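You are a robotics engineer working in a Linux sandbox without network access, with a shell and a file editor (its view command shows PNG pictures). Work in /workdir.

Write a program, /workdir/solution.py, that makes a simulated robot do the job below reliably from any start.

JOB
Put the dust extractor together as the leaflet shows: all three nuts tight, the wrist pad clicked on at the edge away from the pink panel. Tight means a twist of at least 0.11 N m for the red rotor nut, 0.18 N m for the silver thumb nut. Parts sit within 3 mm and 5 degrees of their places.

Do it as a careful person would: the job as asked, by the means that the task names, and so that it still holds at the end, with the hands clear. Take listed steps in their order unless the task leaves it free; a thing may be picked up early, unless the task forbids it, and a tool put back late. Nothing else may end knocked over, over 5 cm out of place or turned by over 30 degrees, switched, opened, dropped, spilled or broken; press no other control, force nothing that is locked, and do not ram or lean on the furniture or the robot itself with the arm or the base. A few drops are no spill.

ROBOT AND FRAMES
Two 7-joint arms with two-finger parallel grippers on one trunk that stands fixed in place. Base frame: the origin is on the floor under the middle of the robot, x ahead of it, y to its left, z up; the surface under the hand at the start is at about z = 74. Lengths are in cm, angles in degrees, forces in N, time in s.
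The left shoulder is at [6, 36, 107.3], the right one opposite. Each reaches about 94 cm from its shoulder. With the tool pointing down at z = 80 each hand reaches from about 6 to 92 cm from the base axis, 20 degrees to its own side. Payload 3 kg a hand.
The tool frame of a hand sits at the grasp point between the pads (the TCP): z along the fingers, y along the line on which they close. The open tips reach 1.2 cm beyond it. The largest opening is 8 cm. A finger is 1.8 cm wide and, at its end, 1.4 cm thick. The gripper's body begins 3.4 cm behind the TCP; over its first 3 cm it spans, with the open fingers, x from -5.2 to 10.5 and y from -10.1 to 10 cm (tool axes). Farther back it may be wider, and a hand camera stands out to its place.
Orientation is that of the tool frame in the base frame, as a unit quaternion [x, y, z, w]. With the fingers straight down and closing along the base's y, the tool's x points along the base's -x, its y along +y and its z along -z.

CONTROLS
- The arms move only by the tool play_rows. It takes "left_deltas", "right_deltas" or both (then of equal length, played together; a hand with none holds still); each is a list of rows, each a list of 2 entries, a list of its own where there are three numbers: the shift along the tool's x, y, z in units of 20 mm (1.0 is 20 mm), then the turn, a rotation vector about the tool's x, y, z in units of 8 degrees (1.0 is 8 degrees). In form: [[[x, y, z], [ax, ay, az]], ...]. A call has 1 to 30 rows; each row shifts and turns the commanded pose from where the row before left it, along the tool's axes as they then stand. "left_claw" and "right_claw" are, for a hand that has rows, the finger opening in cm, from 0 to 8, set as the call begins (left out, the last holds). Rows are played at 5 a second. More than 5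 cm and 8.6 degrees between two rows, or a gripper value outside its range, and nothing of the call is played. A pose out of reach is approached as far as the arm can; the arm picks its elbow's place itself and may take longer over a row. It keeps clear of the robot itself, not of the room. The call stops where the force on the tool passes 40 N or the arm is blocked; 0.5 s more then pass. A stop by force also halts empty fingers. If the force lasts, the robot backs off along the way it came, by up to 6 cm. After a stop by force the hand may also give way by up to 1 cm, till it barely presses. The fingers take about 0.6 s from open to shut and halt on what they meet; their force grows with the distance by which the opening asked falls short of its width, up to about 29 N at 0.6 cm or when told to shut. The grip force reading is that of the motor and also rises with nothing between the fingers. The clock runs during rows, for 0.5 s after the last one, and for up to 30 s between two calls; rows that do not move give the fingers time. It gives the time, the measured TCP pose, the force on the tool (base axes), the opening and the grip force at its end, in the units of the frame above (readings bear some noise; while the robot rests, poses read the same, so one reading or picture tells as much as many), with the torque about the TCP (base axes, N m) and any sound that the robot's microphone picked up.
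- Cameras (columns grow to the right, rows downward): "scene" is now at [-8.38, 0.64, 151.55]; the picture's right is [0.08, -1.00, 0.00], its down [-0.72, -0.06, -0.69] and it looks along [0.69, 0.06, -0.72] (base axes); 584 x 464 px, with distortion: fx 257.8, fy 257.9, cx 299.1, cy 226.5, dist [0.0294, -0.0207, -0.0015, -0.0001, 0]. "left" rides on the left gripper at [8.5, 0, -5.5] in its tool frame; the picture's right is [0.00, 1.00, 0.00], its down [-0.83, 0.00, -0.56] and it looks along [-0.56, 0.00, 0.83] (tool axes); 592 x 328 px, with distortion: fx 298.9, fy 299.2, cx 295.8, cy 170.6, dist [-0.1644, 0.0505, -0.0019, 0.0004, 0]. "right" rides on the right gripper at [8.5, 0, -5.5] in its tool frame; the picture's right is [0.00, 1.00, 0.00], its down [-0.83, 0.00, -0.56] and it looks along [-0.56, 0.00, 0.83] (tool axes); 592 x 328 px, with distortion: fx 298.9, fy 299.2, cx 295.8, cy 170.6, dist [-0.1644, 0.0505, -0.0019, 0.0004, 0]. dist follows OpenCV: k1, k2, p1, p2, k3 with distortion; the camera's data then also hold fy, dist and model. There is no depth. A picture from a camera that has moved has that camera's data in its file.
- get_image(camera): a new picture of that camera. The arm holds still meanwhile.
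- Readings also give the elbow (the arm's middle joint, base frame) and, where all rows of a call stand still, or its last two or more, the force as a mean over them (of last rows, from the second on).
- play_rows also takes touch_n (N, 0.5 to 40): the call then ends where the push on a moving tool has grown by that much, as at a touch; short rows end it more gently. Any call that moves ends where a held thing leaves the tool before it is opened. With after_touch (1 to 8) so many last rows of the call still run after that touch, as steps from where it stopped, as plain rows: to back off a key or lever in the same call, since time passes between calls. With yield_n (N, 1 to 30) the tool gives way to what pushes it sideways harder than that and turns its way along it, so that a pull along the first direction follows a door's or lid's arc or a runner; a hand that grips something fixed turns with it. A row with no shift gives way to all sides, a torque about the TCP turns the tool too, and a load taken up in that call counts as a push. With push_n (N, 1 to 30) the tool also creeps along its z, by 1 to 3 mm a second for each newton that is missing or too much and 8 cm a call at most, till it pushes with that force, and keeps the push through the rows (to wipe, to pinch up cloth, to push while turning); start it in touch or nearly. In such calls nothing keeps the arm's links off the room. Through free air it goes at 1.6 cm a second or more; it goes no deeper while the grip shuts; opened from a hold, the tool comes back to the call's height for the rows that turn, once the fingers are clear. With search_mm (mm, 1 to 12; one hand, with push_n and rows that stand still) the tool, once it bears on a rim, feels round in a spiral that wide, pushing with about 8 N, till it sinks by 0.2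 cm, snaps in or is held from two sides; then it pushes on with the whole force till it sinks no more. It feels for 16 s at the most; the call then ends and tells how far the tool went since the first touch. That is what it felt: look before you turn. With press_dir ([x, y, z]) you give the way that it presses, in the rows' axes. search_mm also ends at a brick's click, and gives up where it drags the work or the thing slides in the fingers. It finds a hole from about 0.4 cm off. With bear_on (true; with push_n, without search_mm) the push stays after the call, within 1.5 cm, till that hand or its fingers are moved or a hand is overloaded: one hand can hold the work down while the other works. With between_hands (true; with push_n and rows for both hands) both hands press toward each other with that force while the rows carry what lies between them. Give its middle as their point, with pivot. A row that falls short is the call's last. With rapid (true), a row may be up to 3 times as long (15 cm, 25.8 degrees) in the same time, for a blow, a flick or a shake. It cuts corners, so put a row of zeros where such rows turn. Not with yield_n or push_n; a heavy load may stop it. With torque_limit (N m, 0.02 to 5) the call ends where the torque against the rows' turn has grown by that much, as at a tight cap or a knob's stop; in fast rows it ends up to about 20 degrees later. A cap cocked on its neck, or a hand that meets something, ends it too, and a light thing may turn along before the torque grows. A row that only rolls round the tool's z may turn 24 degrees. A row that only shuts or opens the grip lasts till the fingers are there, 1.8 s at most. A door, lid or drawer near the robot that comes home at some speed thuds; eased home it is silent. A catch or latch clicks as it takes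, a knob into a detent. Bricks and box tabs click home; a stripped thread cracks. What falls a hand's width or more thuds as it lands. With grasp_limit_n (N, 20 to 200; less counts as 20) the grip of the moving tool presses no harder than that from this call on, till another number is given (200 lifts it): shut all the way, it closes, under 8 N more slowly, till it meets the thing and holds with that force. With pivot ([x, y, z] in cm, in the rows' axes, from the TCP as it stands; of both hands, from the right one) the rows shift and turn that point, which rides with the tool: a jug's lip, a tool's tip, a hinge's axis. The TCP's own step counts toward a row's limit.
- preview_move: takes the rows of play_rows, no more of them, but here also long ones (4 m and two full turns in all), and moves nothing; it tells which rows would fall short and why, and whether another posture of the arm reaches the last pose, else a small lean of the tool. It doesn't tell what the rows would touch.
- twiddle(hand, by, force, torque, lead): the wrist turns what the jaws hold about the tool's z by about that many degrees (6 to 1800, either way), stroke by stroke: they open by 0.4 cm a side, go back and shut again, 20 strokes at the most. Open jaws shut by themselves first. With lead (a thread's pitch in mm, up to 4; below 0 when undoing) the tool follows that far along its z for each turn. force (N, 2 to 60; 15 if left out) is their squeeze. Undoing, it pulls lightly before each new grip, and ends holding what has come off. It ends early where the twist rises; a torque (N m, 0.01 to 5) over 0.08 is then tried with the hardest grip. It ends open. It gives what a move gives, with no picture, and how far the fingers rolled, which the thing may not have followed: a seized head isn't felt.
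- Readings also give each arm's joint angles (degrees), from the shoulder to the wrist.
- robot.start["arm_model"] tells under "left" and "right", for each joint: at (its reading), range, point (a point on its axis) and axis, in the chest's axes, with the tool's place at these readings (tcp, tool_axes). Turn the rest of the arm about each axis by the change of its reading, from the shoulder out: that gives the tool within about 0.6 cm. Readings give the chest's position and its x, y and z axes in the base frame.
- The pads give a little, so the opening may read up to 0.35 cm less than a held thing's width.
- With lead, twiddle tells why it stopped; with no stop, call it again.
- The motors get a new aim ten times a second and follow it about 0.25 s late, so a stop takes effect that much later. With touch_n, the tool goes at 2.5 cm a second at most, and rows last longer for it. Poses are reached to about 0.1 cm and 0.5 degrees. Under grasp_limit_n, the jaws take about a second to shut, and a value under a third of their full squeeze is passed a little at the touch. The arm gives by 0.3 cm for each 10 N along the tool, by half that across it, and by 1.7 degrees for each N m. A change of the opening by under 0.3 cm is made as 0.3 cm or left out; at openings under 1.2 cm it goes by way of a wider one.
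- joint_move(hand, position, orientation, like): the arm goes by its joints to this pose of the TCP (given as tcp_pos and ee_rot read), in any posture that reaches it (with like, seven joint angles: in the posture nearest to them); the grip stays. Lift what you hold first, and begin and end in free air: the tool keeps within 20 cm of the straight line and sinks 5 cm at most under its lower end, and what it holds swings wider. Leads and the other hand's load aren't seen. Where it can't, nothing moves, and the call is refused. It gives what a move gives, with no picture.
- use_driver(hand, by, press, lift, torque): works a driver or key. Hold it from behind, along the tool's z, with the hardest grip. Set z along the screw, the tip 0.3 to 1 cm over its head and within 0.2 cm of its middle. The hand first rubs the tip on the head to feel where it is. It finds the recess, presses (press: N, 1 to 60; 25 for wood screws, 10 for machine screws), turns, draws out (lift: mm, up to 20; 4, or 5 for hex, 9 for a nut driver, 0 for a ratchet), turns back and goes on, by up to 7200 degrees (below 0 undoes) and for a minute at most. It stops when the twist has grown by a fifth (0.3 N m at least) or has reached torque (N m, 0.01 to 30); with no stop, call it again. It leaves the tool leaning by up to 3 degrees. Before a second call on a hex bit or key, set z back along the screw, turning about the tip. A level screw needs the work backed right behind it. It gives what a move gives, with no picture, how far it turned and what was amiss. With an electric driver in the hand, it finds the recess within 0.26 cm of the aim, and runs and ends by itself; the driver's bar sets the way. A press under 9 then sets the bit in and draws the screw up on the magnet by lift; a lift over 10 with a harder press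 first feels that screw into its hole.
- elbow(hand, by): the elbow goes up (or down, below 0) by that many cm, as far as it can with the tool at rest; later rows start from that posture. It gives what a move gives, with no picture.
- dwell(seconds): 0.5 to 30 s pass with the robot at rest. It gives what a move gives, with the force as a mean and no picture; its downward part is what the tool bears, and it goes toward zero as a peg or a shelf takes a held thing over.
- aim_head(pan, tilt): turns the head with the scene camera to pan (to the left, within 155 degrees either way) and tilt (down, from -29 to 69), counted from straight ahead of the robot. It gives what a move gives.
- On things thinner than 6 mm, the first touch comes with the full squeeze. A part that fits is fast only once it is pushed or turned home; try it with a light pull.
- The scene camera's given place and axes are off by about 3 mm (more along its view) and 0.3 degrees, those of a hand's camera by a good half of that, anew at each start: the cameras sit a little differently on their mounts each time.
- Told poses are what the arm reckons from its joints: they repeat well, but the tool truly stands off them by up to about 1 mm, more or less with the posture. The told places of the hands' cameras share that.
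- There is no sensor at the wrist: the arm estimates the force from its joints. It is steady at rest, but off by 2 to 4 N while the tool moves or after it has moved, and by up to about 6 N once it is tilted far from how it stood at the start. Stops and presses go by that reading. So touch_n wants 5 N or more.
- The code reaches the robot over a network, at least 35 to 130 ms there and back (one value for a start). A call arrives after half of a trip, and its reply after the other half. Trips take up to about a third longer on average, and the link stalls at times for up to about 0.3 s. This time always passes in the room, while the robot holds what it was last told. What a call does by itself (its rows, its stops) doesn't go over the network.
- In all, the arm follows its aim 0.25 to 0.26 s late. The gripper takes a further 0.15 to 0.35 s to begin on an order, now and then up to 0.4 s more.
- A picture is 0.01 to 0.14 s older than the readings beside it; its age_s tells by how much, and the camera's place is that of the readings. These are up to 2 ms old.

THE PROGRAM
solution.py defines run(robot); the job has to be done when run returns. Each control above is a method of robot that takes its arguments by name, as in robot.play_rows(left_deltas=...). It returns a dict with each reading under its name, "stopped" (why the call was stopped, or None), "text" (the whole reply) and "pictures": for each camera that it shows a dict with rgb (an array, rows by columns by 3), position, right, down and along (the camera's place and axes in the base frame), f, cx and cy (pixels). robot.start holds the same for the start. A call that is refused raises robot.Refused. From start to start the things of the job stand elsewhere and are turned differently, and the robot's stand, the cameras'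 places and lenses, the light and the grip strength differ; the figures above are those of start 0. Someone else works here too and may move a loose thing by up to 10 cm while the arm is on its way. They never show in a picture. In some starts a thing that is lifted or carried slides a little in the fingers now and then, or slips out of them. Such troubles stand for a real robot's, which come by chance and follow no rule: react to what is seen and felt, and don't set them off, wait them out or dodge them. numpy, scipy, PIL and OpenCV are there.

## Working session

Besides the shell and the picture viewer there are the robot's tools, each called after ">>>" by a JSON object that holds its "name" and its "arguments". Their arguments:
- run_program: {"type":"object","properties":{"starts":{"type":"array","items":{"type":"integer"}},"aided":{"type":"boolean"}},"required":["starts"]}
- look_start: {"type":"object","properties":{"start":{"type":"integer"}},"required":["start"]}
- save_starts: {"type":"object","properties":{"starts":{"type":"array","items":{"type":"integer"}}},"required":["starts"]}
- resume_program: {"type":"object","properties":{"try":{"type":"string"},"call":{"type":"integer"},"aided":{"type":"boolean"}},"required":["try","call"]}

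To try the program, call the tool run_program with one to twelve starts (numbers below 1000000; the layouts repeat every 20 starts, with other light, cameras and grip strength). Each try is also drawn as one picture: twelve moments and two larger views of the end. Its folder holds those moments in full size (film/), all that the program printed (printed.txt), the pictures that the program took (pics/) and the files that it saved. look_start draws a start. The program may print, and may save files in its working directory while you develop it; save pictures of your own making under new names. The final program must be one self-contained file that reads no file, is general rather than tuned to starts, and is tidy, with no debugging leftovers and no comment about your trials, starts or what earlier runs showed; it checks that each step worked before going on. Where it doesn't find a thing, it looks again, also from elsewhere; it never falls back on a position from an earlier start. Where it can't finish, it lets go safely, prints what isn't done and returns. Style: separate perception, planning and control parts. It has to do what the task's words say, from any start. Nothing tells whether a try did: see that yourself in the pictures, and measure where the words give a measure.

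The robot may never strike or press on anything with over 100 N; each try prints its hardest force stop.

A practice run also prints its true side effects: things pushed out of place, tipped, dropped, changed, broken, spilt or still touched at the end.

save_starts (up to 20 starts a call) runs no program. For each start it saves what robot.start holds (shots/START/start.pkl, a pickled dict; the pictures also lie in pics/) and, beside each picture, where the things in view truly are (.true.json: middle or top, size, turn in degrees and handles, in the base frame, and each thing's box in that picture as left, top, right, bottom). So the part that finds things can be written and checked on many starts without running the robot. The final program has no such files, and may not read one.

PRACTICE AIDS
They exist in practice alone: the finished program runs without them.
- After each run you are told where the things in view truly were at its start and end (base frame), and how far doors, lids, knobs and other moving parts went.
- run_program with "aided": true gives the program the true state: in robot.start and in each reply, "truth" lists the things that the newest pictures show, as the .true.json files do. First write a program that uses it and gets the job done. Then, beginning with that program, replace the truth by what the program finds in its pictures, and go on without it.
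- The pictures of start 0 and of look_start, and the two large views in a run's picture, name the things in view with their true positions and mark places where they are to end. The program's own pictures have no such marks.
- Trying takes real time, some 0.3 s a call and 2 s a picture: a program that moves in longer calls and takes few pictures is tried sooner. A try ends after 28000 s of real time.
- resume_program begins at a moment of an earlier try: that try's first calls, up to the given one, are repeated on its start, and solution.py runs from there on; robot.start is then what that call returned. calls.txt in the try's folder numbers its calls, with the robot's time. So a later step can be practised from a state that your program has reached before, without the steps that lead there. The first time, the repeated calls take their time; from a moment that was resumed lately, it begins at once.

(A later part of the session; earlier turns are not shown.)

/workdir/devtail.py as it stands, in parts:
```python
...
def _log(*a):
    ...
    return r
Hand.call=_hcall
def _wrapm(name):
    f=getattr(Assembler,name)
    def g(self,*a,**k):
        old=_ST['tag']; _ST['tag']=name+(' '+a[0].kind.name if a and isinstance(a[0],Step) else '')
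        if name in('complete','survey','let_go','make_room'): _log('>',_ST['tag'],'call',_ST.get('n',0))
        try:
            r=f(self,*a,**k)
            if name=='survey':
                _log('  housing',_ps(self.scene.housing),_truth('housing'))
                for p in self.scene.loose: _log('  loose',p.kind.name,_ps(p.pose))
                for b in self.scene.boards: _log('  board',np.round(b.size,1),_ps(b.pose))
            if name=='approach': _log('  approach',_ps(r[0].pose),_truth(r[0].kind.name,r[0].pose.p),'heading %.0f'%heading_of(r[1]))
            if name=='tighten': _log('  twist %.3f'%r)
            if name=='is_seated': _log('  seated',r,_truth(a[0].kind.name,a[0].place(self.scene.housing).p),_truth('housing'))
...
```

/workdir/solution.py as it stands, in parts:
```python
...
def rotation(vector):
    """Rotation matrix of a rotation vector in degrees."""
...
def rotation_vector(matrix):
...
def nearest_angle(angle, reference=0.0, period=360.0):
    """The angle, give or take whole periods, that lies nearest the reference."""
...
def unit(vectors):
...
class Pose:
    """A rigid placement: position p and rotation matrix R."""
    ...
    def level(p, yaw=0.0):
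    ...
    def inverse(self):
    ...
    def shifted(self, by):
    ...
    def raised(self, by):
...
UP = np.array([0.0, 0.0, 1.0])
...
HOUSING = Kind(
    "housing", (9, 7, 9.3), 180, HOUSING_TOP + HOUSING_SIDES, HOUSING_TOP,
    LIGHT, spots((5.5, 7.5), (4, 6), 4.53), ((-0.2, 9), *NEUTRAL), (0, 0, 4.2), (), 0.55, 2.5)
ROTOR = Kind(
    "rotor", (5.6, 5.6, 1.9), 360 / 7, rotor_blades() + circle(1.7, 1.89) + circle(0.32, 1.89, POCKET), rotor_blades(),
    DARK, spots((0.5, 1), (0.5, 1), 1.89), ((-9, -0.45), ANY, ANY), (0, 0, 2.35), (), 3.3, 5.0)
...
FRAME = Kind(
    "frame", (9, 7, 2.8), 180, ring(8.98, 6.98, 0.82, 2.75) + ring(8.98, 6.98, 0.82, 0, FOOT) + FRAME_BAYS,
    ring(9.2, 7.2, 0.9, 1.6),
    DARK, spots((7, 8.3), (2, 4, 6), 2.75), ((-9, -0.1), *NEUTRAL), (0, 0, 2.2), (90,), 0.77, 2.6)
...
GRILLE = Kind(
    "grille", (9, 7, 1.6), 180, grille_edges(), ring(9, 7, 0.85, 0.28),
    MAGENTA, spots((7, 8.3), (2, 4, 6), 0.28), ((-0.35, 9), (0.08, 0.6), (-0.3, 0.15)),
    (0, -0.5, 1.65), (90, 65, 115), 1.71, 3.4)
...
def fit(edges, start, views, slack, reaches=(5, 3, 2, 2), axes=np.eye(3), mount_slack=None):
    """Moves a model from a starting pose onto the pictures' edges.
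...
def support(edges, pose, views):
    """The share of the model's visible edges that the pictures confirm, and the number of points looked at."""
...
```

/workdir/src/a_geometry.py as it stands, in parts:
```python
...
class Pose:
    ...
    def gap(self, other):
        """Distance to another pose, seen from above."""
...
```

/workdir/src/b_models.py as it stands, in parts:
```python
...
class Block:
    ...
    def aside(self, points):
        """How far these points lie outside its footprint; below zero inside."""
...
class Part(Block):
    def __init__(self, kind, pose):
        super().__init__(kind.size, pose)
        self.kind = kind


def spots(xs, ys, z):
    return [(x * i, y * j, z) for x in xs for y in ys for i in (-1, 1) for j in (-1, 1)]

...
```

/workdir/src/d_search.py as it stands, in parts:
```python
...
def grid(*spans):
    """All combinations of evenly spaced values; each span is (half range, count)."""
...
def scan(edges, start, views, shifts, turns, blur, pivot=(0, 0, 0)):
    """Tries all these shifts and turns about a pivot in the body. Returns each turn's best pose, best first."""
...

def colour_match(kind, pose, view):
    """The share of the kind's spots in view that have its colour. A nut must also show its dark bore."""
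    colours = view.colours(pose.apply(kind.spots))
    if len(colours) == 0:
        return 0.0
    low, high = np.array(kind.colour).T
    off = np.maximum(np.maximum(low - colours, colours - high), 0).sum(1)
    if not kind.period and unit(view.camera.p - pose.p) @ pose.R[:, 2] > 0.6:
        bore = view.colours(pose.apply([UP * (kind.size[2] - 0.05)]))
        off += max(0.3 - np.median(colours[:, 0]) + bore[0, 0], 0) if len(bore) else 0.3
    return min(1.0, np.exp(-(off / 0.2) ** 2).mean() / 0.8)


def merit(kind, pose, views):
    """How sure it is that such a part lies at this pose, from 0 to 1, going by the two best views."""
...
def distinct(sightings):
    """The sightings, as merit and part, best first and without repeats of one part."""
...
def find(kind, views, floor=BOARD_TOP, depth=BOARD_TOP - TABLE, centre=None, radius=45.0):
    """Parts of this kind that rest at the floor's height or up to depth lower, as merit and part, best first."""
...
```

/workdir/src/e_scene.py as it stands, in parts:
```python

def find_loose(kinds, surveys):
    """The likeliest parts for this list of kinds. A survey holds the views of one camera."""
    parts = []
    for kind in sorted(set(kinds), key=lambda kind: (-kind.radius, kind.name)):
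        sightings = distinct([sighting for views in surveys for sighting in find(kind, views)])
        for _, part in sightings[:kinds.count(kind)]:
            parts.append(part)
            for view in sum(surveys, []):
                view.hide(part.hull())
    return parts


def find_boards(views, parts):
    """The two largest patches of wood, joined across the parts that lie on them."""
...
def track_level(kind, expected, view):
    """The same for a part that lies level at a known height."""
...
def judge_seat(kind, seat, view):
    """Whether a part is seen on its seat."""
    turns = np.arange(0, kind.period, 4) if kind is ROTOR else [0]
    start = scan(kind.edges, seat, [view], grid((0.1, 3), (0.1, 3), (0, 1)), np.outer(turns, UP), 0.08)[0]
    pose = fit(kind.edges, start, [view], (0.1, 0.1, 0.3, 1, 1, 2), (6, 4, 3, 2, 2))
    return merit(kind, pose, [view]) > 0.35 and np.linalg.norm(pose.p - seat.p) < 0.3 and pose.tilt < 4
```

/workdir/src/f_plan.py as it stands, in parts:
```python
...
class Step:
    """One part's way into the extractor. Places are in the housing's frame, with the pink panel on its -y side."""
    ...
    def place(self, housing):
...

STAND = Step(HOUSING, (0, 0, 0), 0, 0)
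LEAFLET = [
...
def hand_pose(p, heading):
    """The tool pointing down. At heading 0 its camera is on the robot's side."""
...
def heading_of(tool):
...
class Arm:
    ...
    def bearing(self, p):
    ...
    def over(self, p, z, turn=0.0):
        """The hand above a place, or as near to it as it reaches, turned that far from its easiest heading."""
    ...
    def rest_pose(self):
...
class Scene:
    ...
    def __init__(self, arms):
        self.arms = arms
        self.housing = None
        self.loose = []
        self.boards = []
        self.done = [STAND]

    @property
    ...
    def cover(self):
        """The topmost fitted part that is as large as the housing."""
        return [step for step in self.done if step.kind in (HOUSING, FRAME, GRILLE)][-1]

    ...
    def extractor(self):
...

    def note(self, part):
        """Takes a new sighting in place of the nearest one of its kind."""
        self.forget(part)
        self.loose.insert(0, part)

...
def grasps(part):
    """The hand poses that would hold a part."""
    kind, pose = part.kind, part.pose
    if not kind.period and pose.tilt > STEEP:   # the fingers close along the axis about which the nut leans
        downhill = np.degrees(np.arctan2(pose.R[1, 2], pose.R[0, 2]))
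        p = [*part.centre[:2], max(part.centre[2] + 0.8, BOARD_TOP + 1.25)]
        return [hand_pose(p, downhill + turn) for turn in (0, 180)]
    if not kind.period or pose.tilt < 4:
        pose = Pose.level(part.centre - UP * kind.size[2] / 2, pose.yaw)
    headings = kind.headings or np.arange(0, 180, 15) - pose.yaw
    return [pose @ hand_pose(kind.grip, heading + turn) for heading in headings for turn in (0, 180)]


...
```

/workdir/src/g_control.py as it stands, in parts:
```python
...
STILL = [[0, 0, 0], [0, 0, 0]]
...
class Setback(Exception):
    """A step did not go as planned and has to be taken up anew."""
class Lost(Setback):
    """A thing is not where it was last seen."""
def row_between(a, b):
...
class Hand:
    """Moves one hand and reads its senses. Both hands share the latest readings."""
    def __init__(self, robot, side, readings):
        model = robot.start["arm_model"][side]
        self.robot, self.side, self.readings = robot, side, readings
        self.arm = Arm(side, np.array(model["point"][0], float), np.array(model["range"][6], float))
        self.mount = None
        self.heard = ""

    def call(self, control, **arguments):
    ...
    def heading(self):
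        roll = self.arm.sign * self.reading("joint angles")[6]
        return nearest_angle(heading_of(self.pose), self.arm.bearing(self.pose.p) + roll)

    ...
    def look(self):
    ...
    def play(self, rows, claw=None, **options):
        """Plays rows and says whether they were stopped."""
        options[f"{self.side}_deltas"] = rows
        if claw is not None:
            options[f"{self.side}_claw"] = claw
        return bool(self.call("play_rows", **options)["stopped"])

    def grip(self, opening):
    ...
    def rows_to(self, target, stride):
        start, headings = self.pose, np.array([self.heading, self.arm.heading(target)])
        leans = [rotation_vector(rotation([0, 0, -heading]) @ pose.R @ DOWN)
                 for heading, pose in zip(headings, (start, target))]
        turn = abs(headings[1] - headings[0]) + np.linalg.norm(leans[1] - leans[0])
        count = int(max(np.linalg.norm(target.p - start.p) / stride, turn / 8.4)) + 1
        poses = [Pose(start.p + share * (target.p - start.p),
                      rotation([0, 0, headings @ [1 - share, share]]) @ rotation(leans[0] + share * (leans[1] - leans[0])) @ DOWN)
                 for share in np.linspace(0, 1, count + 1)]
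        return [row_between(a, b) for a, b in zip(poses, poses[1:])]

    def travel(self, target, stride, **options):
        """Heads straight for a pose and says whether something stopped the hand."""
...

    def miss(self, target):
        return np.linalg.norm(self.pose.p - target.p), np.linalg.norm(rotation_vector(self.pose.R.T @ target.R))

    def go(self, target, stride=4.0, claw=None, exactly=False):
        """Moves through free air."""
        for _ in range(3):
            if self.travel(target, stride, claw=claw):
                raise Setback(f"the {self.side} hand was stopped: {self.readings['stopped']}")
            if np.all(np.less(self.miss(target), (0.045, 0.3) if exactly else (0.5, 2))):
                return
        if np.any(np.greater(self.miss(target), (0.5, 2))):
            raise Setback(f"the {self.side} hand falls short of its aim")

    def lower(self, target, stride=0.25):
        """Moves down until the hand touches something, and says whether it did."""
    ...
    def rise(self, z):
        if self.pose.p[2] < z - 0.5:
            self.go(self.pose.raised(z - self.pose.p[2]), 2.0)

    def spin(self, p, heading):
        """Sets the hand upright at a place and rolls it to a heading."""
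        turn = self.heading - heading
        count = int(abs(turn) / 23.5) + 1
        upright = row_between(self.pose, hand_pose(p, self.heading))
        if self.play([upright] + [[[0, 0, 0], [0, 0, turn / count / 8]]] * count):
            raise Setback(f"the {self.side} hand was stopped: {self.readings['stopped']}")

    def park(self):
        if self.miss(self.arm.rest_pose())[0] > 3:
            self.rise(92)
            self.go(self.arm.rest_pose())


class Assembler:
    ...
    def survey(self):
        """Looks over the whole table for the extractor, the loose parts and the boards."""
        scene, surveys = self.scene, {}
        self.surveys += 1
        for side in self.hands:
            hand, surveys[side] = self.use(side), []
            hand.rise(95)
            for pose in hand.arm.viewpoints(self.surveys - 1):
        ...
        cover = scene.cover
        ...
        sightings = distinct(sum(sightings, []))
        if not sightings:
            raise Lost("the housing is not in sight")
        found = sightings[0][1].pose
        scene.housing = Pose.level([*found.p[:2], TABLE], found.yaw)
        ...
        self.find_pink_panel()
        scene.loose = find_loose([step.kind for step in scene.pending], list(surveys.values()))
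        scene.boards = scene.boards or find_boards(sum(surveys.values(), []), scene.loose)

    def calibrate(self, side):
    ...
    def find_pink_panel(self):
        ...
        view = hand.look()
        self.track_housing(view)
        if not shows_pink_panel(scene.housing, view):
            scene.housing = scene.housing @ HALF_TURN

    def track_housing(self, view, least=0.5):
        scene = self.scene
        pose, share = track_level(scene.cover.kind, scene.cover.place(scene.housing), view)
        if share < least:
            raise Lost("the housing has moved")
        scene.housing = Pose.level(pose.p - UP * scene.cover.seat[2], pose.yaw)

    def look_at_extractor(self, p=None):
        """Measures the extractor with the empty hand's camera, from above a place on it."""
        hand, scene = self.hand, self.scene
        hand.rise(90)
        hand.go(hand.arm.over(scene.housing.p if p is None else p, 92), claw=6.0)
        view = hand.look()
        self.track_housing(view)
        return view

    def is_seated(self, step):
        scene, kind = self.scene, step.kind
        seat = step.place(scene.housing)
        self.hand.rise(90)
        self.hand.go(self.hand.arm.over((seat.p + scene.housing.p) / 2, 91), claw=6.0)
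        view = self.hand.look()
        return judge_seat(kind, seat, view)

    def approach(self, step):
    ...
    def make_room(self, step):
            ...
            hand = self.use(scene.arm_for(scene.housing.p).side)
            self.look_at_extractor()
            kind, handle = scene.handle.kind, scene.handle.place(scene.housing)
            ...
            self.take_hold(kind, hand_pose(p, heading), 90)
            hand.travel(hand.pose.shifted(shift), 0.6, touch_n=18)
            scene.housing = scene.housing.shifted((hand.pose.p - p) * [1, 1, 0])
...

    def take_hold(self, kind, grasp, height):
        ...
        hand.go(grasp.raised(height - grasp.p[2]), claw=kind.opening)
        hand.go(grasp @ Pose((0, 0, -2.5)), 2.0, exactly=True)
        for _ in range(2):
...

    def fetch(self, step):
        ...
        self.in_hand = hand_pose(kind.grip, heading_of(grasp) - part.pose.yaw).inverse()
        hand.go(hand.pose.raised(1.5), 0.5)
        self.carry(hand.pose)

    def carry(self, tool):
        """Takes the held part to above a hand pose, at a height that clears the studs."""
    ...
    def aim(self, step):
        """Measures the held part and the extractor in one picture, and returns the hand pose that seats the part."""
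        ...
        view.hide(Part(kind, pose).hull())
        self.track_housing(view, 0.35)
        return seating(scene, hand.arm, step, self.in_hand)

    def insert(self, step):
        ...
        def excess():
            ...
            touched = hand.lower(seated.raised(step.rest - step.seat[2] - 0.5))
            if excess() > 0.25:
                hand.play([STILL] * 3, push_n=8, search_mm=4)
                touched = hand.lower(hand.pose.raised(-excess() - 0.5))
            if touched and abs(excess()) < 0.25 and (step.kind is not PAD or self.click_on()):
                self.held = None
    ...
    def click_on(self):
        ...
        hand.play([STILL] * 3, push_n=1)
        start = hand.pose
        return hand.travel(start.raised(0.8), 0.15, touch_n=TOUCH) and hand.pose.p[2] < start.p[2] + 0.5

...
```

```bash
cd /workdir && python3 - <<'E'
import re
def sub(f,a,b,n=1):
    s=open(f).read(); assert s.count(a)==n,(f,a,s.count(a)); open(f,'w').write(s.replace(a,b))
g='src/g_control.py'
sub(g,'''        self.mount = None
        self.heard = ""
''','''        self.aim = self.pose   # the commanded pose, from which the next row starts
        self.mount = None
        self.heard = ""
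''')
sub(g,'''        return nearest_angle(heading_of(self.pose), self.arm.bearing(self.pose.p) + roll)''',
'''        return nearest_angle(heading_of(self.aim), self.arm.bearing(self.aim.p) + roll)''')
sub(g,'''        return bool(self.call("play_rows", **options)["stopped"])
''','''        reply, start = self.call("play_rows", **options), self.aim
        for shift, turn in rows:
            self.aim = self.aim @ Pose(np.multiply(shift, 2), rotation(np.multiply(turn, 8)))
        if reply["stopped"] or "push_n" in options:
            way = start.R[:, 2] if "push_n" in options else unit(self.aim.p - start.p)
            self.aim = start.shifted(way * (way @ (self.pose.p - start.p)))
        if "now the measured" in reply["text"] or not self.is_at(self.aim):
            self.aim = self.pose
        return bool(reply["stopped"])
''')
sub(g,'''        start, headings = self.pose, np.array''','''        start, headings = self.aim, np.array''')
sub(g,'''    def miss(self, target):
        return np.linalg.norm(self.pose.p - target.p), np.linalg.norm(rotation_vector(self.pose.R.T @ target.R))

    def go(self, target, stride=4.0, claw=None, exactly=False):
        """Moves through free air."""
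        for _ in range(3):
            if self.travel(target, stride, claw=claw):
                raise Setback(f"the {self.side} hand was stopped: {self.readings['stopped']}")
            if np.all(np.less(self.miss(target), (0.045, 0.3) if exactly else (0.5, 2))):
                return
        if np.any(np.greater(self.miss(target), (0.5, 2))):
            raise Setback(f"the {self.side} hand falls short of its aim")
''','''    def is_at(self, target):
        miss = self.pose.inverse() @ target
        return np.linalg.norm(miss.p) < 0.5 and np.linalg.norm(rotation_vector(miss.R)) < 2

    def go(self, target, stride=4.0, claw=None):
        """Moves through free air."""
        for _ in range(3):
            if self.travel(target, stride, claw=claw):
                raise Setback(f"the {self.side} hand was stopped: {self.readings['stopped']}")
            if self.is_at(target):
                self.aim = self.aim.shifted(0.2 * (self.pose.p - self.aim.p))
                return
        raise Setback(f"the {self.side} hand falls short of its aim")
''')
sub(g,'''            self.go(self.pose.raised(z - self.pose.p[2]), 2.0)''','''            self.go(self.aim.raised(z - self.aim.p[2]), 2.0)''')
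sub(g,'''        upright = row_between(self.pose, hand_pose(p, self.heading))''','''        upright = row_between(self.aim, hand_pose(p, self.heading))''')
sub(g,'''        if self.miss(self.arm.rest_pose())[0] > 3:''','''        if not self.is_at(self.arm.rest_pose()):''')
sub(g,'''2.0, exactly=True)''','''2.0)''',2)
sub(g,'''            if excess() > 0.25:
                hand.play([STILL] * 3, push_n=8, search_mm=4)
                touched = hand.lower(hand.pose.raised(-excess() - 0.5))
''','''            for options in ({}, {"search_mm": 4}):
                if excess() > 0.25:
                    hand.play([STILL] * 4, push_n=9, **options)
                    touched = hand.lower(hand.aim.raised(-excess() - 0.5))
''')
sub(g,'''        hand.go(hand.pose.raised(1.5), 0.5)
        self.carry(hand.pose)''','''        hand.go(hand.aim.raised(1.5), 0.5)
        self.carry(hand.aim)''')
sub(g,'''            self.carry(hand.pose)
        raise Setback("it does not go in")''','''            self.carry(hand.aim)
        raise Setback("it does not go in")''')
sub(g,'''        scene, kind = self.scene, step.kind
        seat = step.place(scene.housing)
        self.hand.rise(90)
        self.hand.go(self.hand.arm.over((seat.p + scene.housing.p) / 2, 91), claw=6.0)
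        view = self.hand.look()
        return judge_seat(kind, seat, view)
''','''        scene = self.scene
        view = self.look_down((step.place(scene.housing).p + scene.housing.p) / 2)
        cover = step if step.kind in COVERS else scene.cover
        return self.track_housing(view, cover) and judge_seat(step.kind, step.place(scene.housing), view)
''')
sub(g,'''    def track_housing(self, view, least=0.5):
        scene = self.scene
        pose, share = track_level(scene.cover.kind, scene.cover.place(scene.housing), view)
        if share < least:
            raise Lost("the housing has moved")
        scene.housing = Pose.level(pose.p - UP * scene.cover.seat[2], pose.yaw)

    def look_at_extractor(self, p=None):
        """Measures the extractor with the empty hand's camera, from above a place on it."""
        hand, scene = self.hand, self.scene
        hand.rise(90)
        hand.go(hand.arm.over(scene.housing.p if p is None else p, 92), claw=6.0)
        view = hand.look()
        self.track_housing(view)
        return view
''','''    def track_housing(self, view, cover, least=0.5):
        """Measures the extractor by its topmost large part, and says whether that was seen."""
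        pose, share = track_level(cover.kind, cover.place(self.scene.housing), view)
        if share > least:
            self.scene.housing = Pose.level(pose.p - UP * cover.seat[2], pose.yaw)
        return share > least

    def measure_extractor(self, view, least=0.5):
        if not self.track_housing(view, self.scene.cover, least):
            raise Lost("the housing has moved")

    def look_down(self, p):
        """A picture from the empty hand above a place on the extractor."""
        self.hand.rise(90)
        self.hand.go(self.hand.arm.over(p, 92), claw=6.0)
        return self.hand.look()
''')
sub(g,'''        self.track_housing(view)
        if not shows''','''        self.measure_extractor(view)
        if not shows''')
sub(g,'''            self.look_at_extractor()''','''            self.measure_extractor(self.look_down(scene.housing.p))''',2)
sub(g,'''        self.track_housing(view, 0.35)''','''        self.measure_extractor(view, 0.35)''')
sub(g,'''            hand.travel(hand.pose.shifted(shift), 0.6, touch_n=18)''','''            hand.travel(hand.aim.shifted(shift), 0.6, touch_n=18)''')
sub(g,'''        start = hand.pose
        return hand.travel''','''        start = hand.aim
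        return hand.travel''')
f='src/f_plan.py'
sub(f,'''step.kind in (HOUSING, FRAME, GRILLE)]''','''step.kind in COVERS]''')
sub(f,'''STAND = Step(''','''COVERS = (HOUSING, FRAME, GRILLE)
STAND = Step(''')
d='src/d_search.py'
sub(d,'''def colour_match(kind, pose, view):
    """The share of the kind's spots in view that have its colour. A nut must also show its dark bore."""''','''def colour_match(kind, pose, view, loose=True):
    """The share of the kind's spots in view that have its colour. A loose nut must also show its dark bore."""''')
sub(d,'''    if not kind.period and unit(''','''    if loose and not kind.period and unit(''')
e='src/e_scene.py'
sub(e,'''    return merit(kind, pose, [view]) > 0.35 and np''','''    sure = support(kind.edges, pose, [view])[0] * colour_match(kind, pose, view, loose=False)
    return sure > 0.35 and np''')
t='devtail.py'
sub(t,''' look_at_extractor ''',''' look_down ''')
sub(t,'''Hand.call=_hcall''','''Hand.call=_hcall
_play=Hand.play
def _hplay(self,*a,**k):
    r=_play(self,*a,**k); d=self.pose.p-self.aim.p
    if np.abs(d).max()>0.12: _log('        off aim',np.round(d,2))
    return r
Hand.play=_hplay
_js=judge_seat
def judge_seat(kind,seat,view):
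    turns = np.arange(0, kind.period, 4) if kind is ROTOR else [0]
    start = scan(kind.edges, seat, [view], grid((0.1, 3), (0.1, 3), (0, 1)), np.outer(turns, UP), 0.08)[0]
    pose = fit(kind.edges, start, [view], (0.1, 0.1, 0.3, 1, 1, 2), (6, 4, 3, 2, 2))
    _log('   judge',kind.name,'sup %.2f col %.2f'%(support(kind.edges,pose,[view])[0],colour_match(kind,pose,view,False)),np.round(pose.p-seat.p,2),'tilt %.1f'%pose.tilt)
    return _js(kind,seat,view)''')
E
./mk; grep -n "track_housing\|exactly\|\.miss" solution.py
```

```text
1155:    def track_housing(self, view, cover, least=0.5):
1163:        if not self.track_housing(view, self.scene.cover, least):
1176:        return self.track_housing(view, cover) and judge_seat(step.kind, step.place(scene.housing), view)
```

```bash
cd /workdir && python3 - <<'E'
def sub(f,a,b,n=1):
    s=open(f).read(); assert s.count(a)==n,(f,a,s.count(a)); open(f,'w').write(s.replace(a,b))
e='src/e_scene.py'
sub(e,'''def find_loose(kinds, surveys):
    """The likeliest parts for this list of kinds. A survey holds the views of one camera."""
    parts = []
    for kind in sorted(set(kinds), key=lambda kind: (-kind.radius, kind.name)):
        sightings = distinct([sighting for views in surveys for sighting in find(kind, views)])
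        for _, part in sightings[:kinds.count(kind)]:
            parts.append(part)
''','''def find_loose(kinds, surveys, likelihood):
    """The likeliest parts for this list of kinds, taken as level. A survey holds the views of one camera."""
    parts = []
    for kind in sorted(set(kinds), key=lambda kind: (-kind.radius, kind.name)):
        sightings = [(sure * likelihood(part), part) for views in surveys for sure, part in find(kind, views)]
        for _, part in distinct(sightings)[:kinds.count(kind)]:
            parts.append(part.levelled())
''')
b='src/b_models.py'
sub(b,'''        self.kind = kind
''','''        self.kind = kind

    def levelled(self):
        return Part(self.kind, Pose.level(self.centre - UP * self.size[2] / 2, self.pose.yaw))
''')
f='src/f_plan.py'
sub(f,'''        pose = Pose.level(part.centre - UP * kind.size[2] / 2, pose.yaw)''','''        pose = part.levelled().pose''')
sub(f,'''        self.boards = []
''','''        self.boards = []
        self.refuted = []   # sightings that a close look did not bear out
''')
sub(f,'''    def note(self, part):''','''    def likelihood(self, part):
        """A weight for a sighting: parts lie on the boards or near them."""
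        away = min([board.aside(part.centre) for board in self.boards] or [0])
        refuted = any(other.kind is part.kind and other.pose.gap(part.pose) < 2 for other in self.refuted)
        return np.exp(-max(away, 0) / 25) * (0.5 if refuted else 1)

    def note(self, part):''')
g='src/g_control.py'
sub(g,'''        scene.loose = find_loose([step.kind for step in scene.pending], list(surveys.values()))
        scene.boards = scene.boards or find_boards(sum(surveys.values(), []), scene.loose)
''','''        kinds = [step.kind for step in scene.pending]
        scene.loose = find_loose([kind for kind in kinds if kind.period], surveys.values(), scene.likelihood)
        scene.boards = scene.boards or find_boards(sum(surveys.values(), []), scene.loose)
        scene.loose += find_loose([kind for kind in kinds if not kind.period], surveys.values(), scene.likelihood)
''')
sub(g,'''        if not sightings:
            raise Lost("it is not where it was")''','''        if not sightings:
            scene.refuted.append(part)
            raise Lost("it is not where it was")''')
E
./mk
```

```text
(no output)
```

>>> {"name": "run_program", "arguments": {"starts": [12,5,3,7], "aided": true}}

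```text
start 12: the program ran to its end; ended at 861 s after 480 calls; force stops 0; side effects: none; picture: runs/020_start12/film.png
truly, at the start (base frame, cm): extractor housing middle [65.6, -1.7, 78.6], turned 8.0 degrees; extractor rotor middle [47.9, 23.2, 75.7], turned 11.0 degrees; filter frame middle [68.6, 25.0, 76.2], turned -90.0 degrees; filter cartridge middle [50.8, -19.9, 76.0], turned 133.0 degrees; filter cartridge middle [51.5, -29.7, 76.0], turned -93.0 degrees; extractor grille middle [68.6, -26.4, 75.6], turned 102.0 degrees; red rotor nut middle [47.6, 32.5, 75.3], turned -90.0 degrees; silver thumb nut middle [53.1, 32.5, 75.4], turned -90.0 degrees; silver thumb nut middle [58.7, 33.8, 75.4], turned -93.0 degrees; wrist pad middle [51.0, -37.9, 75.9], turned -3.0 degrees; rotor board middle [60.6, 25.0, 74.4], turned -90.0 degrees; filter board middle [60.5, -29.6, 74.4], turned -93.0 degrees; dust extractor leaflet middle [92.8, 9.2, 87.3], turned -89.0 degrees
truly, at the end (base frame, cm): extractor housing middle [62.9, -1.9, 78.6], turned 5.0 degrees; filter frame middle [62.9, -1.9, 80.0], turned -174.0 degrees; filter cartridge middle [59.7, -2.2, 80.1], turned -174.0 degrees; filter cartridge middle [66.3, -1.6, 80.1], turned 6.0 degrees; extractor grille middle [69.2, -27.0, 75.6], turned 103.0 degrees; silver thumb nut middle [53.1, 32.5, 75.4], turned -90.0 degrees; silver thumb nut middle [58.7, 33.8, 75.4], turned -93.0 degrees; wrist pad middle [51.0, -37.9, 75.9], turned -3.0 degrees; filter board middle [60.5, -29.7, 74.4], turned -93.0 degrees; rotor board middle [60.6, 25.0, 74.4], turned -90.0 degrees; black powder jar middle [69.6, -54.0, 76.1], turned -90.0 degrees; door lever middle [18.9, 62.2,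 102.1], turned to -0.0 degrees (shut 0.0, open 40.0); purple powder jar middle [69.6, -60.5, 76.1], turned -90.0 degrees; yellow powder jar middle [76.1, -54.0, 76.1], turned -90.0 degrees; beige powder jar middle [76.1, -60.5, 76.1], turned -90.0 degrees
truly, parts that move: door lever turns from 0 (shut) to 40 (open) degrees: -0 at the start, -0 to -0 on the way, -0 at the end
grille: the housing has moved
grille: the housing has moved
grille: the housing has moved
grille: the housing has moved
grille: the housing has moved
grille: the housing has moved
grille: the housing has moved
Not done: grille, silver nut, silver nut, wrist pad

start 5: the program ran to its end; ended at 696 s after 430 calls; force stops 0; side effects: none; picture: runs/020_start5/film.png
truly, at the start (base frame, cm): extractor housing middle [74.4, 2.6, 78.6], turned -93.0 degrees; extractor rotor middle [56.8, 21.1, 75.7], turned -150.0 degrees; filter frame middle [73.4, 29.6, 76.2], turned -90.0 degrees; filter cartridge middle [56.0, -15.4, 76.0], turned -100.0 degrees; filter cartridge middle [56.6, -25.6, 76.0], turned -90.0 degrees; extractor grille middle [73.6, -25.0, 75.6], turned -90.0 degrees; red rotor nut middle [49.3, 37.5, 75.3], turned -143.0 degrees; silver thumb nut middle [58.0, 37.3, 75.4], turned -90.0 degrees; silver thumb nut middle [62.3, 40.3, 75.4], turned -126.0 degrees; wrist pad middle [56.6, -33.8, 75.9], turned 0.0 degrees; rotor board middle [65.4, 29.7, 74.4], turned -90.0 degrees; filter board middle [65.6, -25.0, 74.4], turned -90.0 degrees; door lever middle [23.8, 67.2, 102.1], turned to -0.0 degrees (shut 0.0, open 40.0)
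truly, at the end (base frame, cm): extractor housing middle [66.3, 4.6, 78.6], turned -97.0 degrees; filter frame middle [66.3, 4.5, 80.0], turned -98.0 degrees; filter cartridge middle [66.8, 7.8, 80.1], turned -97.0 degrees; filter cartridge middle [66.0, 1.3, 80.1], turned -97.0 degrees; extractor grille middle [66.4, 4.6, 82.2], turned -98.0 degrees; silver thumb nut middle [65.4, -2.9, 82.3], turned -162.0 degrees; silver thumb nut middle [67.3, 12.1, 82.3], turned 176.0 degrees; wrist pad middle [71.5, 3.9, 82.9], turned 82.0 degrees; rotor board middle [65.4, 29.7, 74.4], turned -90.0 degrees; filter board middle [65.6, -25.0, 74.4], turned -90.0 degrees; black powder jar middle [74.6, -49.0, 76.1], turned -90.0 degrees; door lever middle [23.8, 67.2, 102.1], turned to -0.0 degrees (shut 0.0, open 40.0); purple powder jar middle [74.6, -55.5, 76.1], turned -90.0 degrees; yellow powder jar middle [81.1, -49.0, 76.1], turned -90.0 degrees
truly, parts that move: door lever turns from 0 (shut) to 40 (open) degrees: -0 at the start, -0 to -0 on the way, -0 at the end
The extractor is assembled.

start 3: the program ran to its end; ended at 649 s after 372 calls; force stops 1, the hardest at 40 N; side effects: none; picture: runs/020_start3/film.png
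truly, at the start (base frame, cm): extractor housing middle [62.9, -1.5, 78.6], turned 5.0 degrees; extractor rotor middle [46.6, 21.5, 75.7], turned -90.0 degrees; filter frame middle [63.6, 25.0, 76.2], turned -90.0 degrees; filter cartridge middle [46.5, -22.0, 76.0], turned -88.0 degrees; filter cartridge middle [46.7, -30.8, 76.0], turned -88.0 degrees; extractor grille middle [69.4, -32.2, 75.6], turned -93.0 degrees; red rotor nut middle [40.5, 32.2, 75.3], turned 123.0 degrees; silver thumb nut middle [48.1, 32.5, 75.4], turned -90.0 degrees; silver thumb nut middle [52.8, 36.6, 75.1], turned -32.0 degrees; wrist pad middle [46.9, -39.0, 75.9], turned 2.0 degrees; rotor board middle [55.6, 25.0, 74.4], turned -90.0 degrees; filter board middle [55.7, -29.9, 74.4], turned -88.0 degrees; dust extractor leaflet middle [86.4, 12.2, 87.3], turned -91.0 degrees
truly, at the end (base frame, cm): extractor housing middle [62.8, -1.5, 78.6], turned 2.0 degrees; filter frame middle [62.9, -1.6, 80.0], turned -178.0 degrees; filter cartridge middle [66.2, -1.6, 80.1], turned 2.0 degrees; filter cartridge middle [59.5, -1.7, 80.1], turned 2.0 degrees; extractor grille middle [69.4, -32.2, 75.6], turned -93.0 degrees; silver thumb nut middle [48.1, 32.5, 75.4], turned -90.0 degrees; silver thumb nut middle [52.8, 36.6, 75.1], turned -33.0 degrees; wrist pad middle [46.9, -39.0, 75.9], turned 2.0 degrees; filter board middle [55.7, -29.9, 74.4], turned -88.0 degrees; rotor board middle [55.6, 25.0, 74.4], turned -90.0 degrees; black powder jar middle [64.6, -54.0, 76.1], turned -90.0 degrees; yellow powder jar middle [71.1, -54.0, 76.1], turned -90.0 degrees; purple powder jar middle [64.6, -60.5, 76.1], turned -90.0 degrees; beige powder jar middle [71.1, -60.5, 76.1], turned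 -90.0 degrees; green lacquer bottle middle [77.6, -54.0, 77.4], turned -90.0 degrees; door lever middle [13.9, 62.2, 102.1], turned to -0.0 degrees (shut 0.0, open 40.0)
truly, parts that move: door lever turns from 0 (shut) to 40 (open) degrees: -0 at the start, -0 to -0 on the way, -0 at the end
rotor: the left hand was stopped: stopped in row 4 (left hand): the held thing left the tool; the commanded pose is now the measured one
rotor: it is not in sight
cartridge: it slipped out of the fingers
cartridge: it is not in sight
cartridge: it is not in sight
cartridge: it is not in sight
cartridge: it is not in sight
cartridge: it is not in sight
cartridge: it is not in sight
Not done: cartridge, grille, silver nut, silver nut, wrist pad

start 7: the program ran to its end; ended at 762 s after 462 calls; force stops 0; side effects: none; picture: runs/020_start7/film.png
truly, at the start (base frame, cm): extractor housing middle [68.0, -7.9, 78.6], turned -178.0 degrees; extractor rotor middle [57.6, 12.9, 75.7], turned 76.0 degrees; filter frame middle [73.3, 17.7, 76.2], turned -91.0 degrees; filter cartridge middle [56.3, -24.0, 76.0], turned 170.0 degrees; filter cartridge middle [56.8, -35.4, 76.0], turned -89.0 degrees; extractor grille middle [76.2, -38.4, 75.6], turned 3.0 degrees; red rotor nut middle [53.5, 29.6, 75.0], turned 10.0 degrees; silver thumb nut middle [57.9, 25.4, 75.4], turned -91.0 degrees; silver thumb nut middle [63.4, 25.4, 75.4], turned -91.0 degrees; wrist pad middle [57.0, -43.6, 75.9], turned 1.0 degrees; filter board middle [65.8, -34.6, 74.4], turned -89.0 degrees; rotor board middle [65.3, 17.8, 74.4], turned -91.0 degrees; door lever middle [23.8, 57.2, 102.1], turned to -0.0 degrees (shut 0.0, open 40.0)
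truly, at the end (base frame, cm): extractor housing middle [63.5, -6.2, 78.6], turned 180.0 degrees; filter frame middle [63.4, -6.2, 80.0], turned 180.0 degrees; filter cartridge middle [66.8, -6.2, 80.1], turned 180.0 degrees; filter cartridge middle [60.1, -6.2, 80.1], turned 0.0 degrees; extractor grille middle [63.4, -6.1, 82.2], turned 180.0 degrees; silver thumb nut middle [55.9, -6.2, 82.3], turned -151.0 degrees; silver thumb nut middle [71.1, -6.2, 82.3], turned -139.0 degrees; wrist pad middle [63.4, -11.3, 82.9], turned 0.0 degrees; filter board middle [65.8, -34.6, 74.4], turned -89.0 degrees; door lever middle [23.8, 57.2, 102.1], turned to -0.0 degrees (shut 0.0, open 40.0); rotor board middle [65.3, 17.8, 74.4], turned -91.0 degrees; black powder jar middle [74.6, -59.0, 76.1], turned -90.0 degrees
truly, parts that move: door lever turns from 0 (shut) to 40 (open) degrees: -0 at the start, -0 to -0 on the way, -0 at the end
red nut: it leans and is laid flat first
The extractor is assembled.
```

```bash
cd /workdir; grep -v "^ *[0-9.]* *c[0-9]\|shot\|off aim" runs/020_start12/log.txt | cut -c1-200 | sed -n '1,95p'
```

```text
   0.0 > complete rotor call 0
   0.0 > survey call 0
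  15.2    find housing 0.89(65.55 -1.94 73.82 y8.0 t0.2) 1.2s
  15.2    find housing 0.77(65.64 -1.59 74.18 y7.9 t0.4) 1.1s
  48.5    track_level housing (65.52 -1.79 74.07 y-172.1 t0.0) 0.88 n280 moved 0.15 T[65.6 -1.7 74.0 y8 t0] 
  48.5    find frame 0.84(68.55 24.84 74.83 y89.9 t0.5) 0.41(32.61 25.01 74.97 y90.1 t3.8) 1.2s
  48.5    find frame 0.60(68.85 22.26 74.42 y89.1 t2.4) 1.2s
  48.5    find grille 0.53(66.36 -25.48 74.48 y11.6 t2.5) 1.2s
  48.5    find grille 0.85(68.69 -26.47 74.79 y101.8 t0.1) 1.1s
  48.5    find cartridge 0.80(50.91 -20.49 74.38 y133.2 t0.5) 
  48.5    find cartridge 0.88(51.58 -29.85 74.68 y86.7 t1.9) 0.80(50.91 -19.91 74.67 y133.2 t1.7) 1.0s
  48.5    find wrist pad  2.6s
  48.5    find wrist pad 0.78(51.10 -37.93 74.84 y176.7 t0.9) 2.7s
  48.5    find rotor 0.72(47.85 23.04 74.67 y10.9 t0.4) 
  48.5    find rotor  
  48.5    find silver nut 0.85(53.19 32.55 74.78 y-0.4 t10.9) 0.83(58.86 33.87 74.82 y-0.1 t13.9) 0.77(86.96 21.12 74.17 y3.9 t55.4) 1.7s
  48.5    find silver nut 0.59(68.42 12.41 74.59 y-0.6 t46.9) 0.48(64.03 12.01 74.97 y-0.2 t48.0) 1.5s
  48.5    find red nut 0.80(47.54 32.34 74.52 y0.0 t3.1) 
  48.5    find red nut  
  48.5   housing (65.52 -1.79 74.07 y7.9 t0.0) T[65.6 -1.7 74.0 y8 t0]
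  48.5   loose frame (68.54 24.85 74.83 y89.9 t0.0)
  48.5   loose grille (68.69 -26.46 74.79 y101.8 t0.0)
  48.5   loose cartridge (51.57 -29.81 74.68 y86.7 t0.0)
  48.5   loose cartridge (50.91 -19.94 74.67 y133.2 t0.0)
  48.5   loose wrist pad (51.11 -37.92 74.84 y176.7 t0.0)
  48.5   loose rotor (47.85 23.05 74.67 y10.9 t0.0)
  48.5   loose silver nut (53.12 32.45 74.77 y-0.4 t0.0)
  48.5   loose silver nut (58.75 33.76 74.80 y-0.1 t0.0)
  48.5   loose red nut (47.55 32.36 74.52 y0.0 t0.0)
  48.5   board [16.7 11.2  0.8] (60.50 24.50 74.00 y0.0 t0.0)
  48.5   board [12.4 16.8  0.8] (60.45 -29.50 74.00 y86.4 t0.0)
  48.5 > make_room rotor call 33
  48.5    slide_plan [-3.  0.  0.] 
  73.4    track_level housing (65.67 -1.74 74.02 y7.8 t0.0) 0.80 n218 moved 0.16 T[65.6 -1.7 74.0 y8 t0] 
  87.8    track_level housing (62.95 -1.95 73.99 y7.2 t0.0) 0.82 n217 moved 0.04 T[62.9 -1.9 74.0 y7 t0] 
  92.9    find rotor 0.72(47.85 23.13 74.77 y10.8 t0.3) 
  95.7   approach (47.83 23.14 74.80 y10.8 t0.3) T[47.9 23.2 74.8 y11 t0] heading -15
 108.8    track_held rotor (62.97 -1.92 84.46 y-7.0 t0.3) 0.68 d[ 0.01 -0.02 -0.02] T[63.1 -1.9 84.4 y-7 t0] 
 108.8    track_level housing (62.83 -2.01 74.00 y7.3 t0.0) 0.89 n106 moved 0.13 T[62.9 -1.9 74.0 y7 t0] 
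 114.8   inserted at (62.85 -1.97 75.40 y-7.0 t0.2)
 119.8    track_level housing (62.84 -2.03 74.01 y7.4 t0.0) 0.91 n221 moved 0.02 T[62.9 -1.9 74.0 y7 t0] 
 119.8    judge rotor sup 0.56 col 1.00 [0.01 0.03 0.05] tilt 0.3
 119.8   seated True T[63.0 -1.9 75.4 y-7 t0] T[62.9 -1.9 74.0 y7 t0]
 119.8 > complete red nut call 65
 119.8 > make_room red nut call 65
 119.8    slide_plan None 
 123.7    find red nut 0.75(47.51 32.44 74.79 y0.0 t1.0) 
 126.5   approach (47.46 32.44 74.88 y-0.0 t0.9) T[47.6 32.5 74.8 y-90 t0] heading 0
 140.0    track_held red nut (62.89 -2.00 84.45 y-32.4 t0.6) 0.76 d[-0.06 -0.02 -0.07] T[63.0 -2.0 84.4 y-123 t0] 
 140.0    track_level housing (62.86 -2.04 74.02 y7.3 t0.0) 0.92 n161 moved 0.02 T[62.9 -1.9 74.0 y7 t0] 
 143.8   inserted at (62.82 -1.96 78.00 y-32.4 t0.3)
 299.2   twist 0.360
 305.1    track_level housing (62.76 -2.00 74.02 y5.5 t0.0) 0.92 n220 moved 0.11 T[62.9 -1.9 74.0 y5 t0] 
 305.1    judge red nut sup 0.69 col 1.00 [-0.02  0.06  0.14] tilt 0.1
 305.1   seated True T[62.9 -1.9 77.3 y-124 t0] T[62.9 -1.9 74.0 y5 t0]
 305.1 > complete frame call 178
 305.1 > make_room frame call 178
 305.1    slide_plan None 
 308.4    find frame 0.86(68.49 24.90 74.81 y90.0 t0.1) 
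 311.3   approach (68.50 24.91 74.79 y90.0 t0.1) T[68.6 25.0 74.8 y-90 t0] heading 0
 324.2    track_held frame (62.81 -2.05 84.44 y5.4 t0.6) 0.73 d[-0.06 -0.01 -0.05] T[62.9 -2.0 84.4 y-175 t0] 
 324.2    track_level housing (62.82 -1.93 74.02 y5.5 t0.0) 0.81 n78 moved 0.09 T[62.9 -1.9 74.0 y5 t0] 
 331.2   inserted at (62.88 -1.92 78.64 y5.3 t0.3)
 336.5    track_level frame (62.82 -2.00 78.60 y5.4 t0.0) 0.77 n276 moved 0.07 T[62.9 -1.9 78.6 y-175 t0] 
 336.5    judge frame sup 0.78 col 1.00 [-0.    0.    0.01] tilt 0.1
 336.5   seated True T[62.9 -1.9 78.6 y-175 t0] T[62.9 -1.9 74.0 y5 t0]
 336.5 > complete cartridge call 197
 336.5 > make_room cartridge call 197
 336.5    slide_plan None 
 341.8    find cartridge 0.90(51.60 -29.79 74.79 y86.6 t0.3) 0.84(50.96 -19.96 74.79 y133.1 t0.3) 
 344.6   approach (51.60 -29.77 74.79 y86.6 t0.5) T[51.5 -29.7 74.8 y-93 t0] heading -3
 357.4    track_held cartridge (66.14 -1.87 84.42 y-175.0 t0.3) 0.83 d[ 0.15  0.04 -0.04] T[66.1 -1.8 84.3 y5 t1] 
 357.4    track_level frame (62.99 -1.93 78.59 y5.3 t0.1) 0.74 n208 moved 0.18 T[62.9 -1.9 78.6 y-175 t0] 
 362.4   inserted at (66.37 -1.63 78.98 y-174.6 t0.3)
 368.0    track_level frame (62.96 -1.91 78.59 y5.4 t0.1) 0.76 n236 moved 0.04 T[62.9 -1.9 78.6 y-175 t0] 
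 368.0    judge cartridge sup 0.51 col 0.99 [0.01 0.01 0.07] tilt 0.7
 368.0   seated True T[66.3 -1.6 78.9 y5 t0] T[62.9 -1.9 74.0 y5 t0]
 368.0 > complete cartridge call 217
 368.0 > make_room cartridge call 217
 368.0    slide_plan None 
 371.0    find cartridge 0.88(50.91 -19.96 74.89 y133.2 t0.2) 
 373.8   approach (50.92 -19.93 74.79 y133.2 t0.5) T[50.8 -19.9 74.8 y133 t0] heading 43
 385.6    track_held cartridge (59.66 -2.22 84.42 y-175.1 t0.3) 0.83 d[0.02 0.05 0.02] T[59.6 -2.2 84.4 y-175 t0] 
 385.6    track_level frame (62.97 -1.92 78.59 y5.4 t0.1) 0.76 n190 moved 0.02 T[62.9 -1.9 78.6 y-175 t0] 
 390.8   inserted at (59.78 -2.25 78.93 y-174.7 t0.1)
 396.3    track_level frame (62.99 -1.93 78.59 y5.5 t0.1) 0.76 n304 moved 0.02 T[62.9 -1.9 78.6 y-174 t0] 
 396.3    judge cartridge sup 0.62 col 1.00 [ 0.09  0.   -0.02] tilt 0.8
 396.3   seated True T[59.7 -2.2 78.9 y-174 t0] T[62.9 -1.9 74.0 y5 t0]
 396.3 > complete grille call 236
 396.3 > make_room grille call 236
 396.3    slide_plan None 
 399.3    find grille 0.88(68.71 -26.46 74.81 y101.8 t0.1) 
 402.2   approach (68.69 -26.46 74.79 y101.9 t0.1) T[68.6 -26.4 74.8 y102 t0] heading 37
 415.1    track_held grille (63.03 -1.95 84.41 y5.6 t0.5) 0.63 d[-0.02 -0.06  0.01] T[63.0 -2.0 84.3 y6 t0] 
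 415.1    track_level frame (62.99 -1.93 78.59 y5.5 t0.0) 0.00 n0 moved 0.00 T[62.9 -1.9 78.6 y-174 t0] 
```

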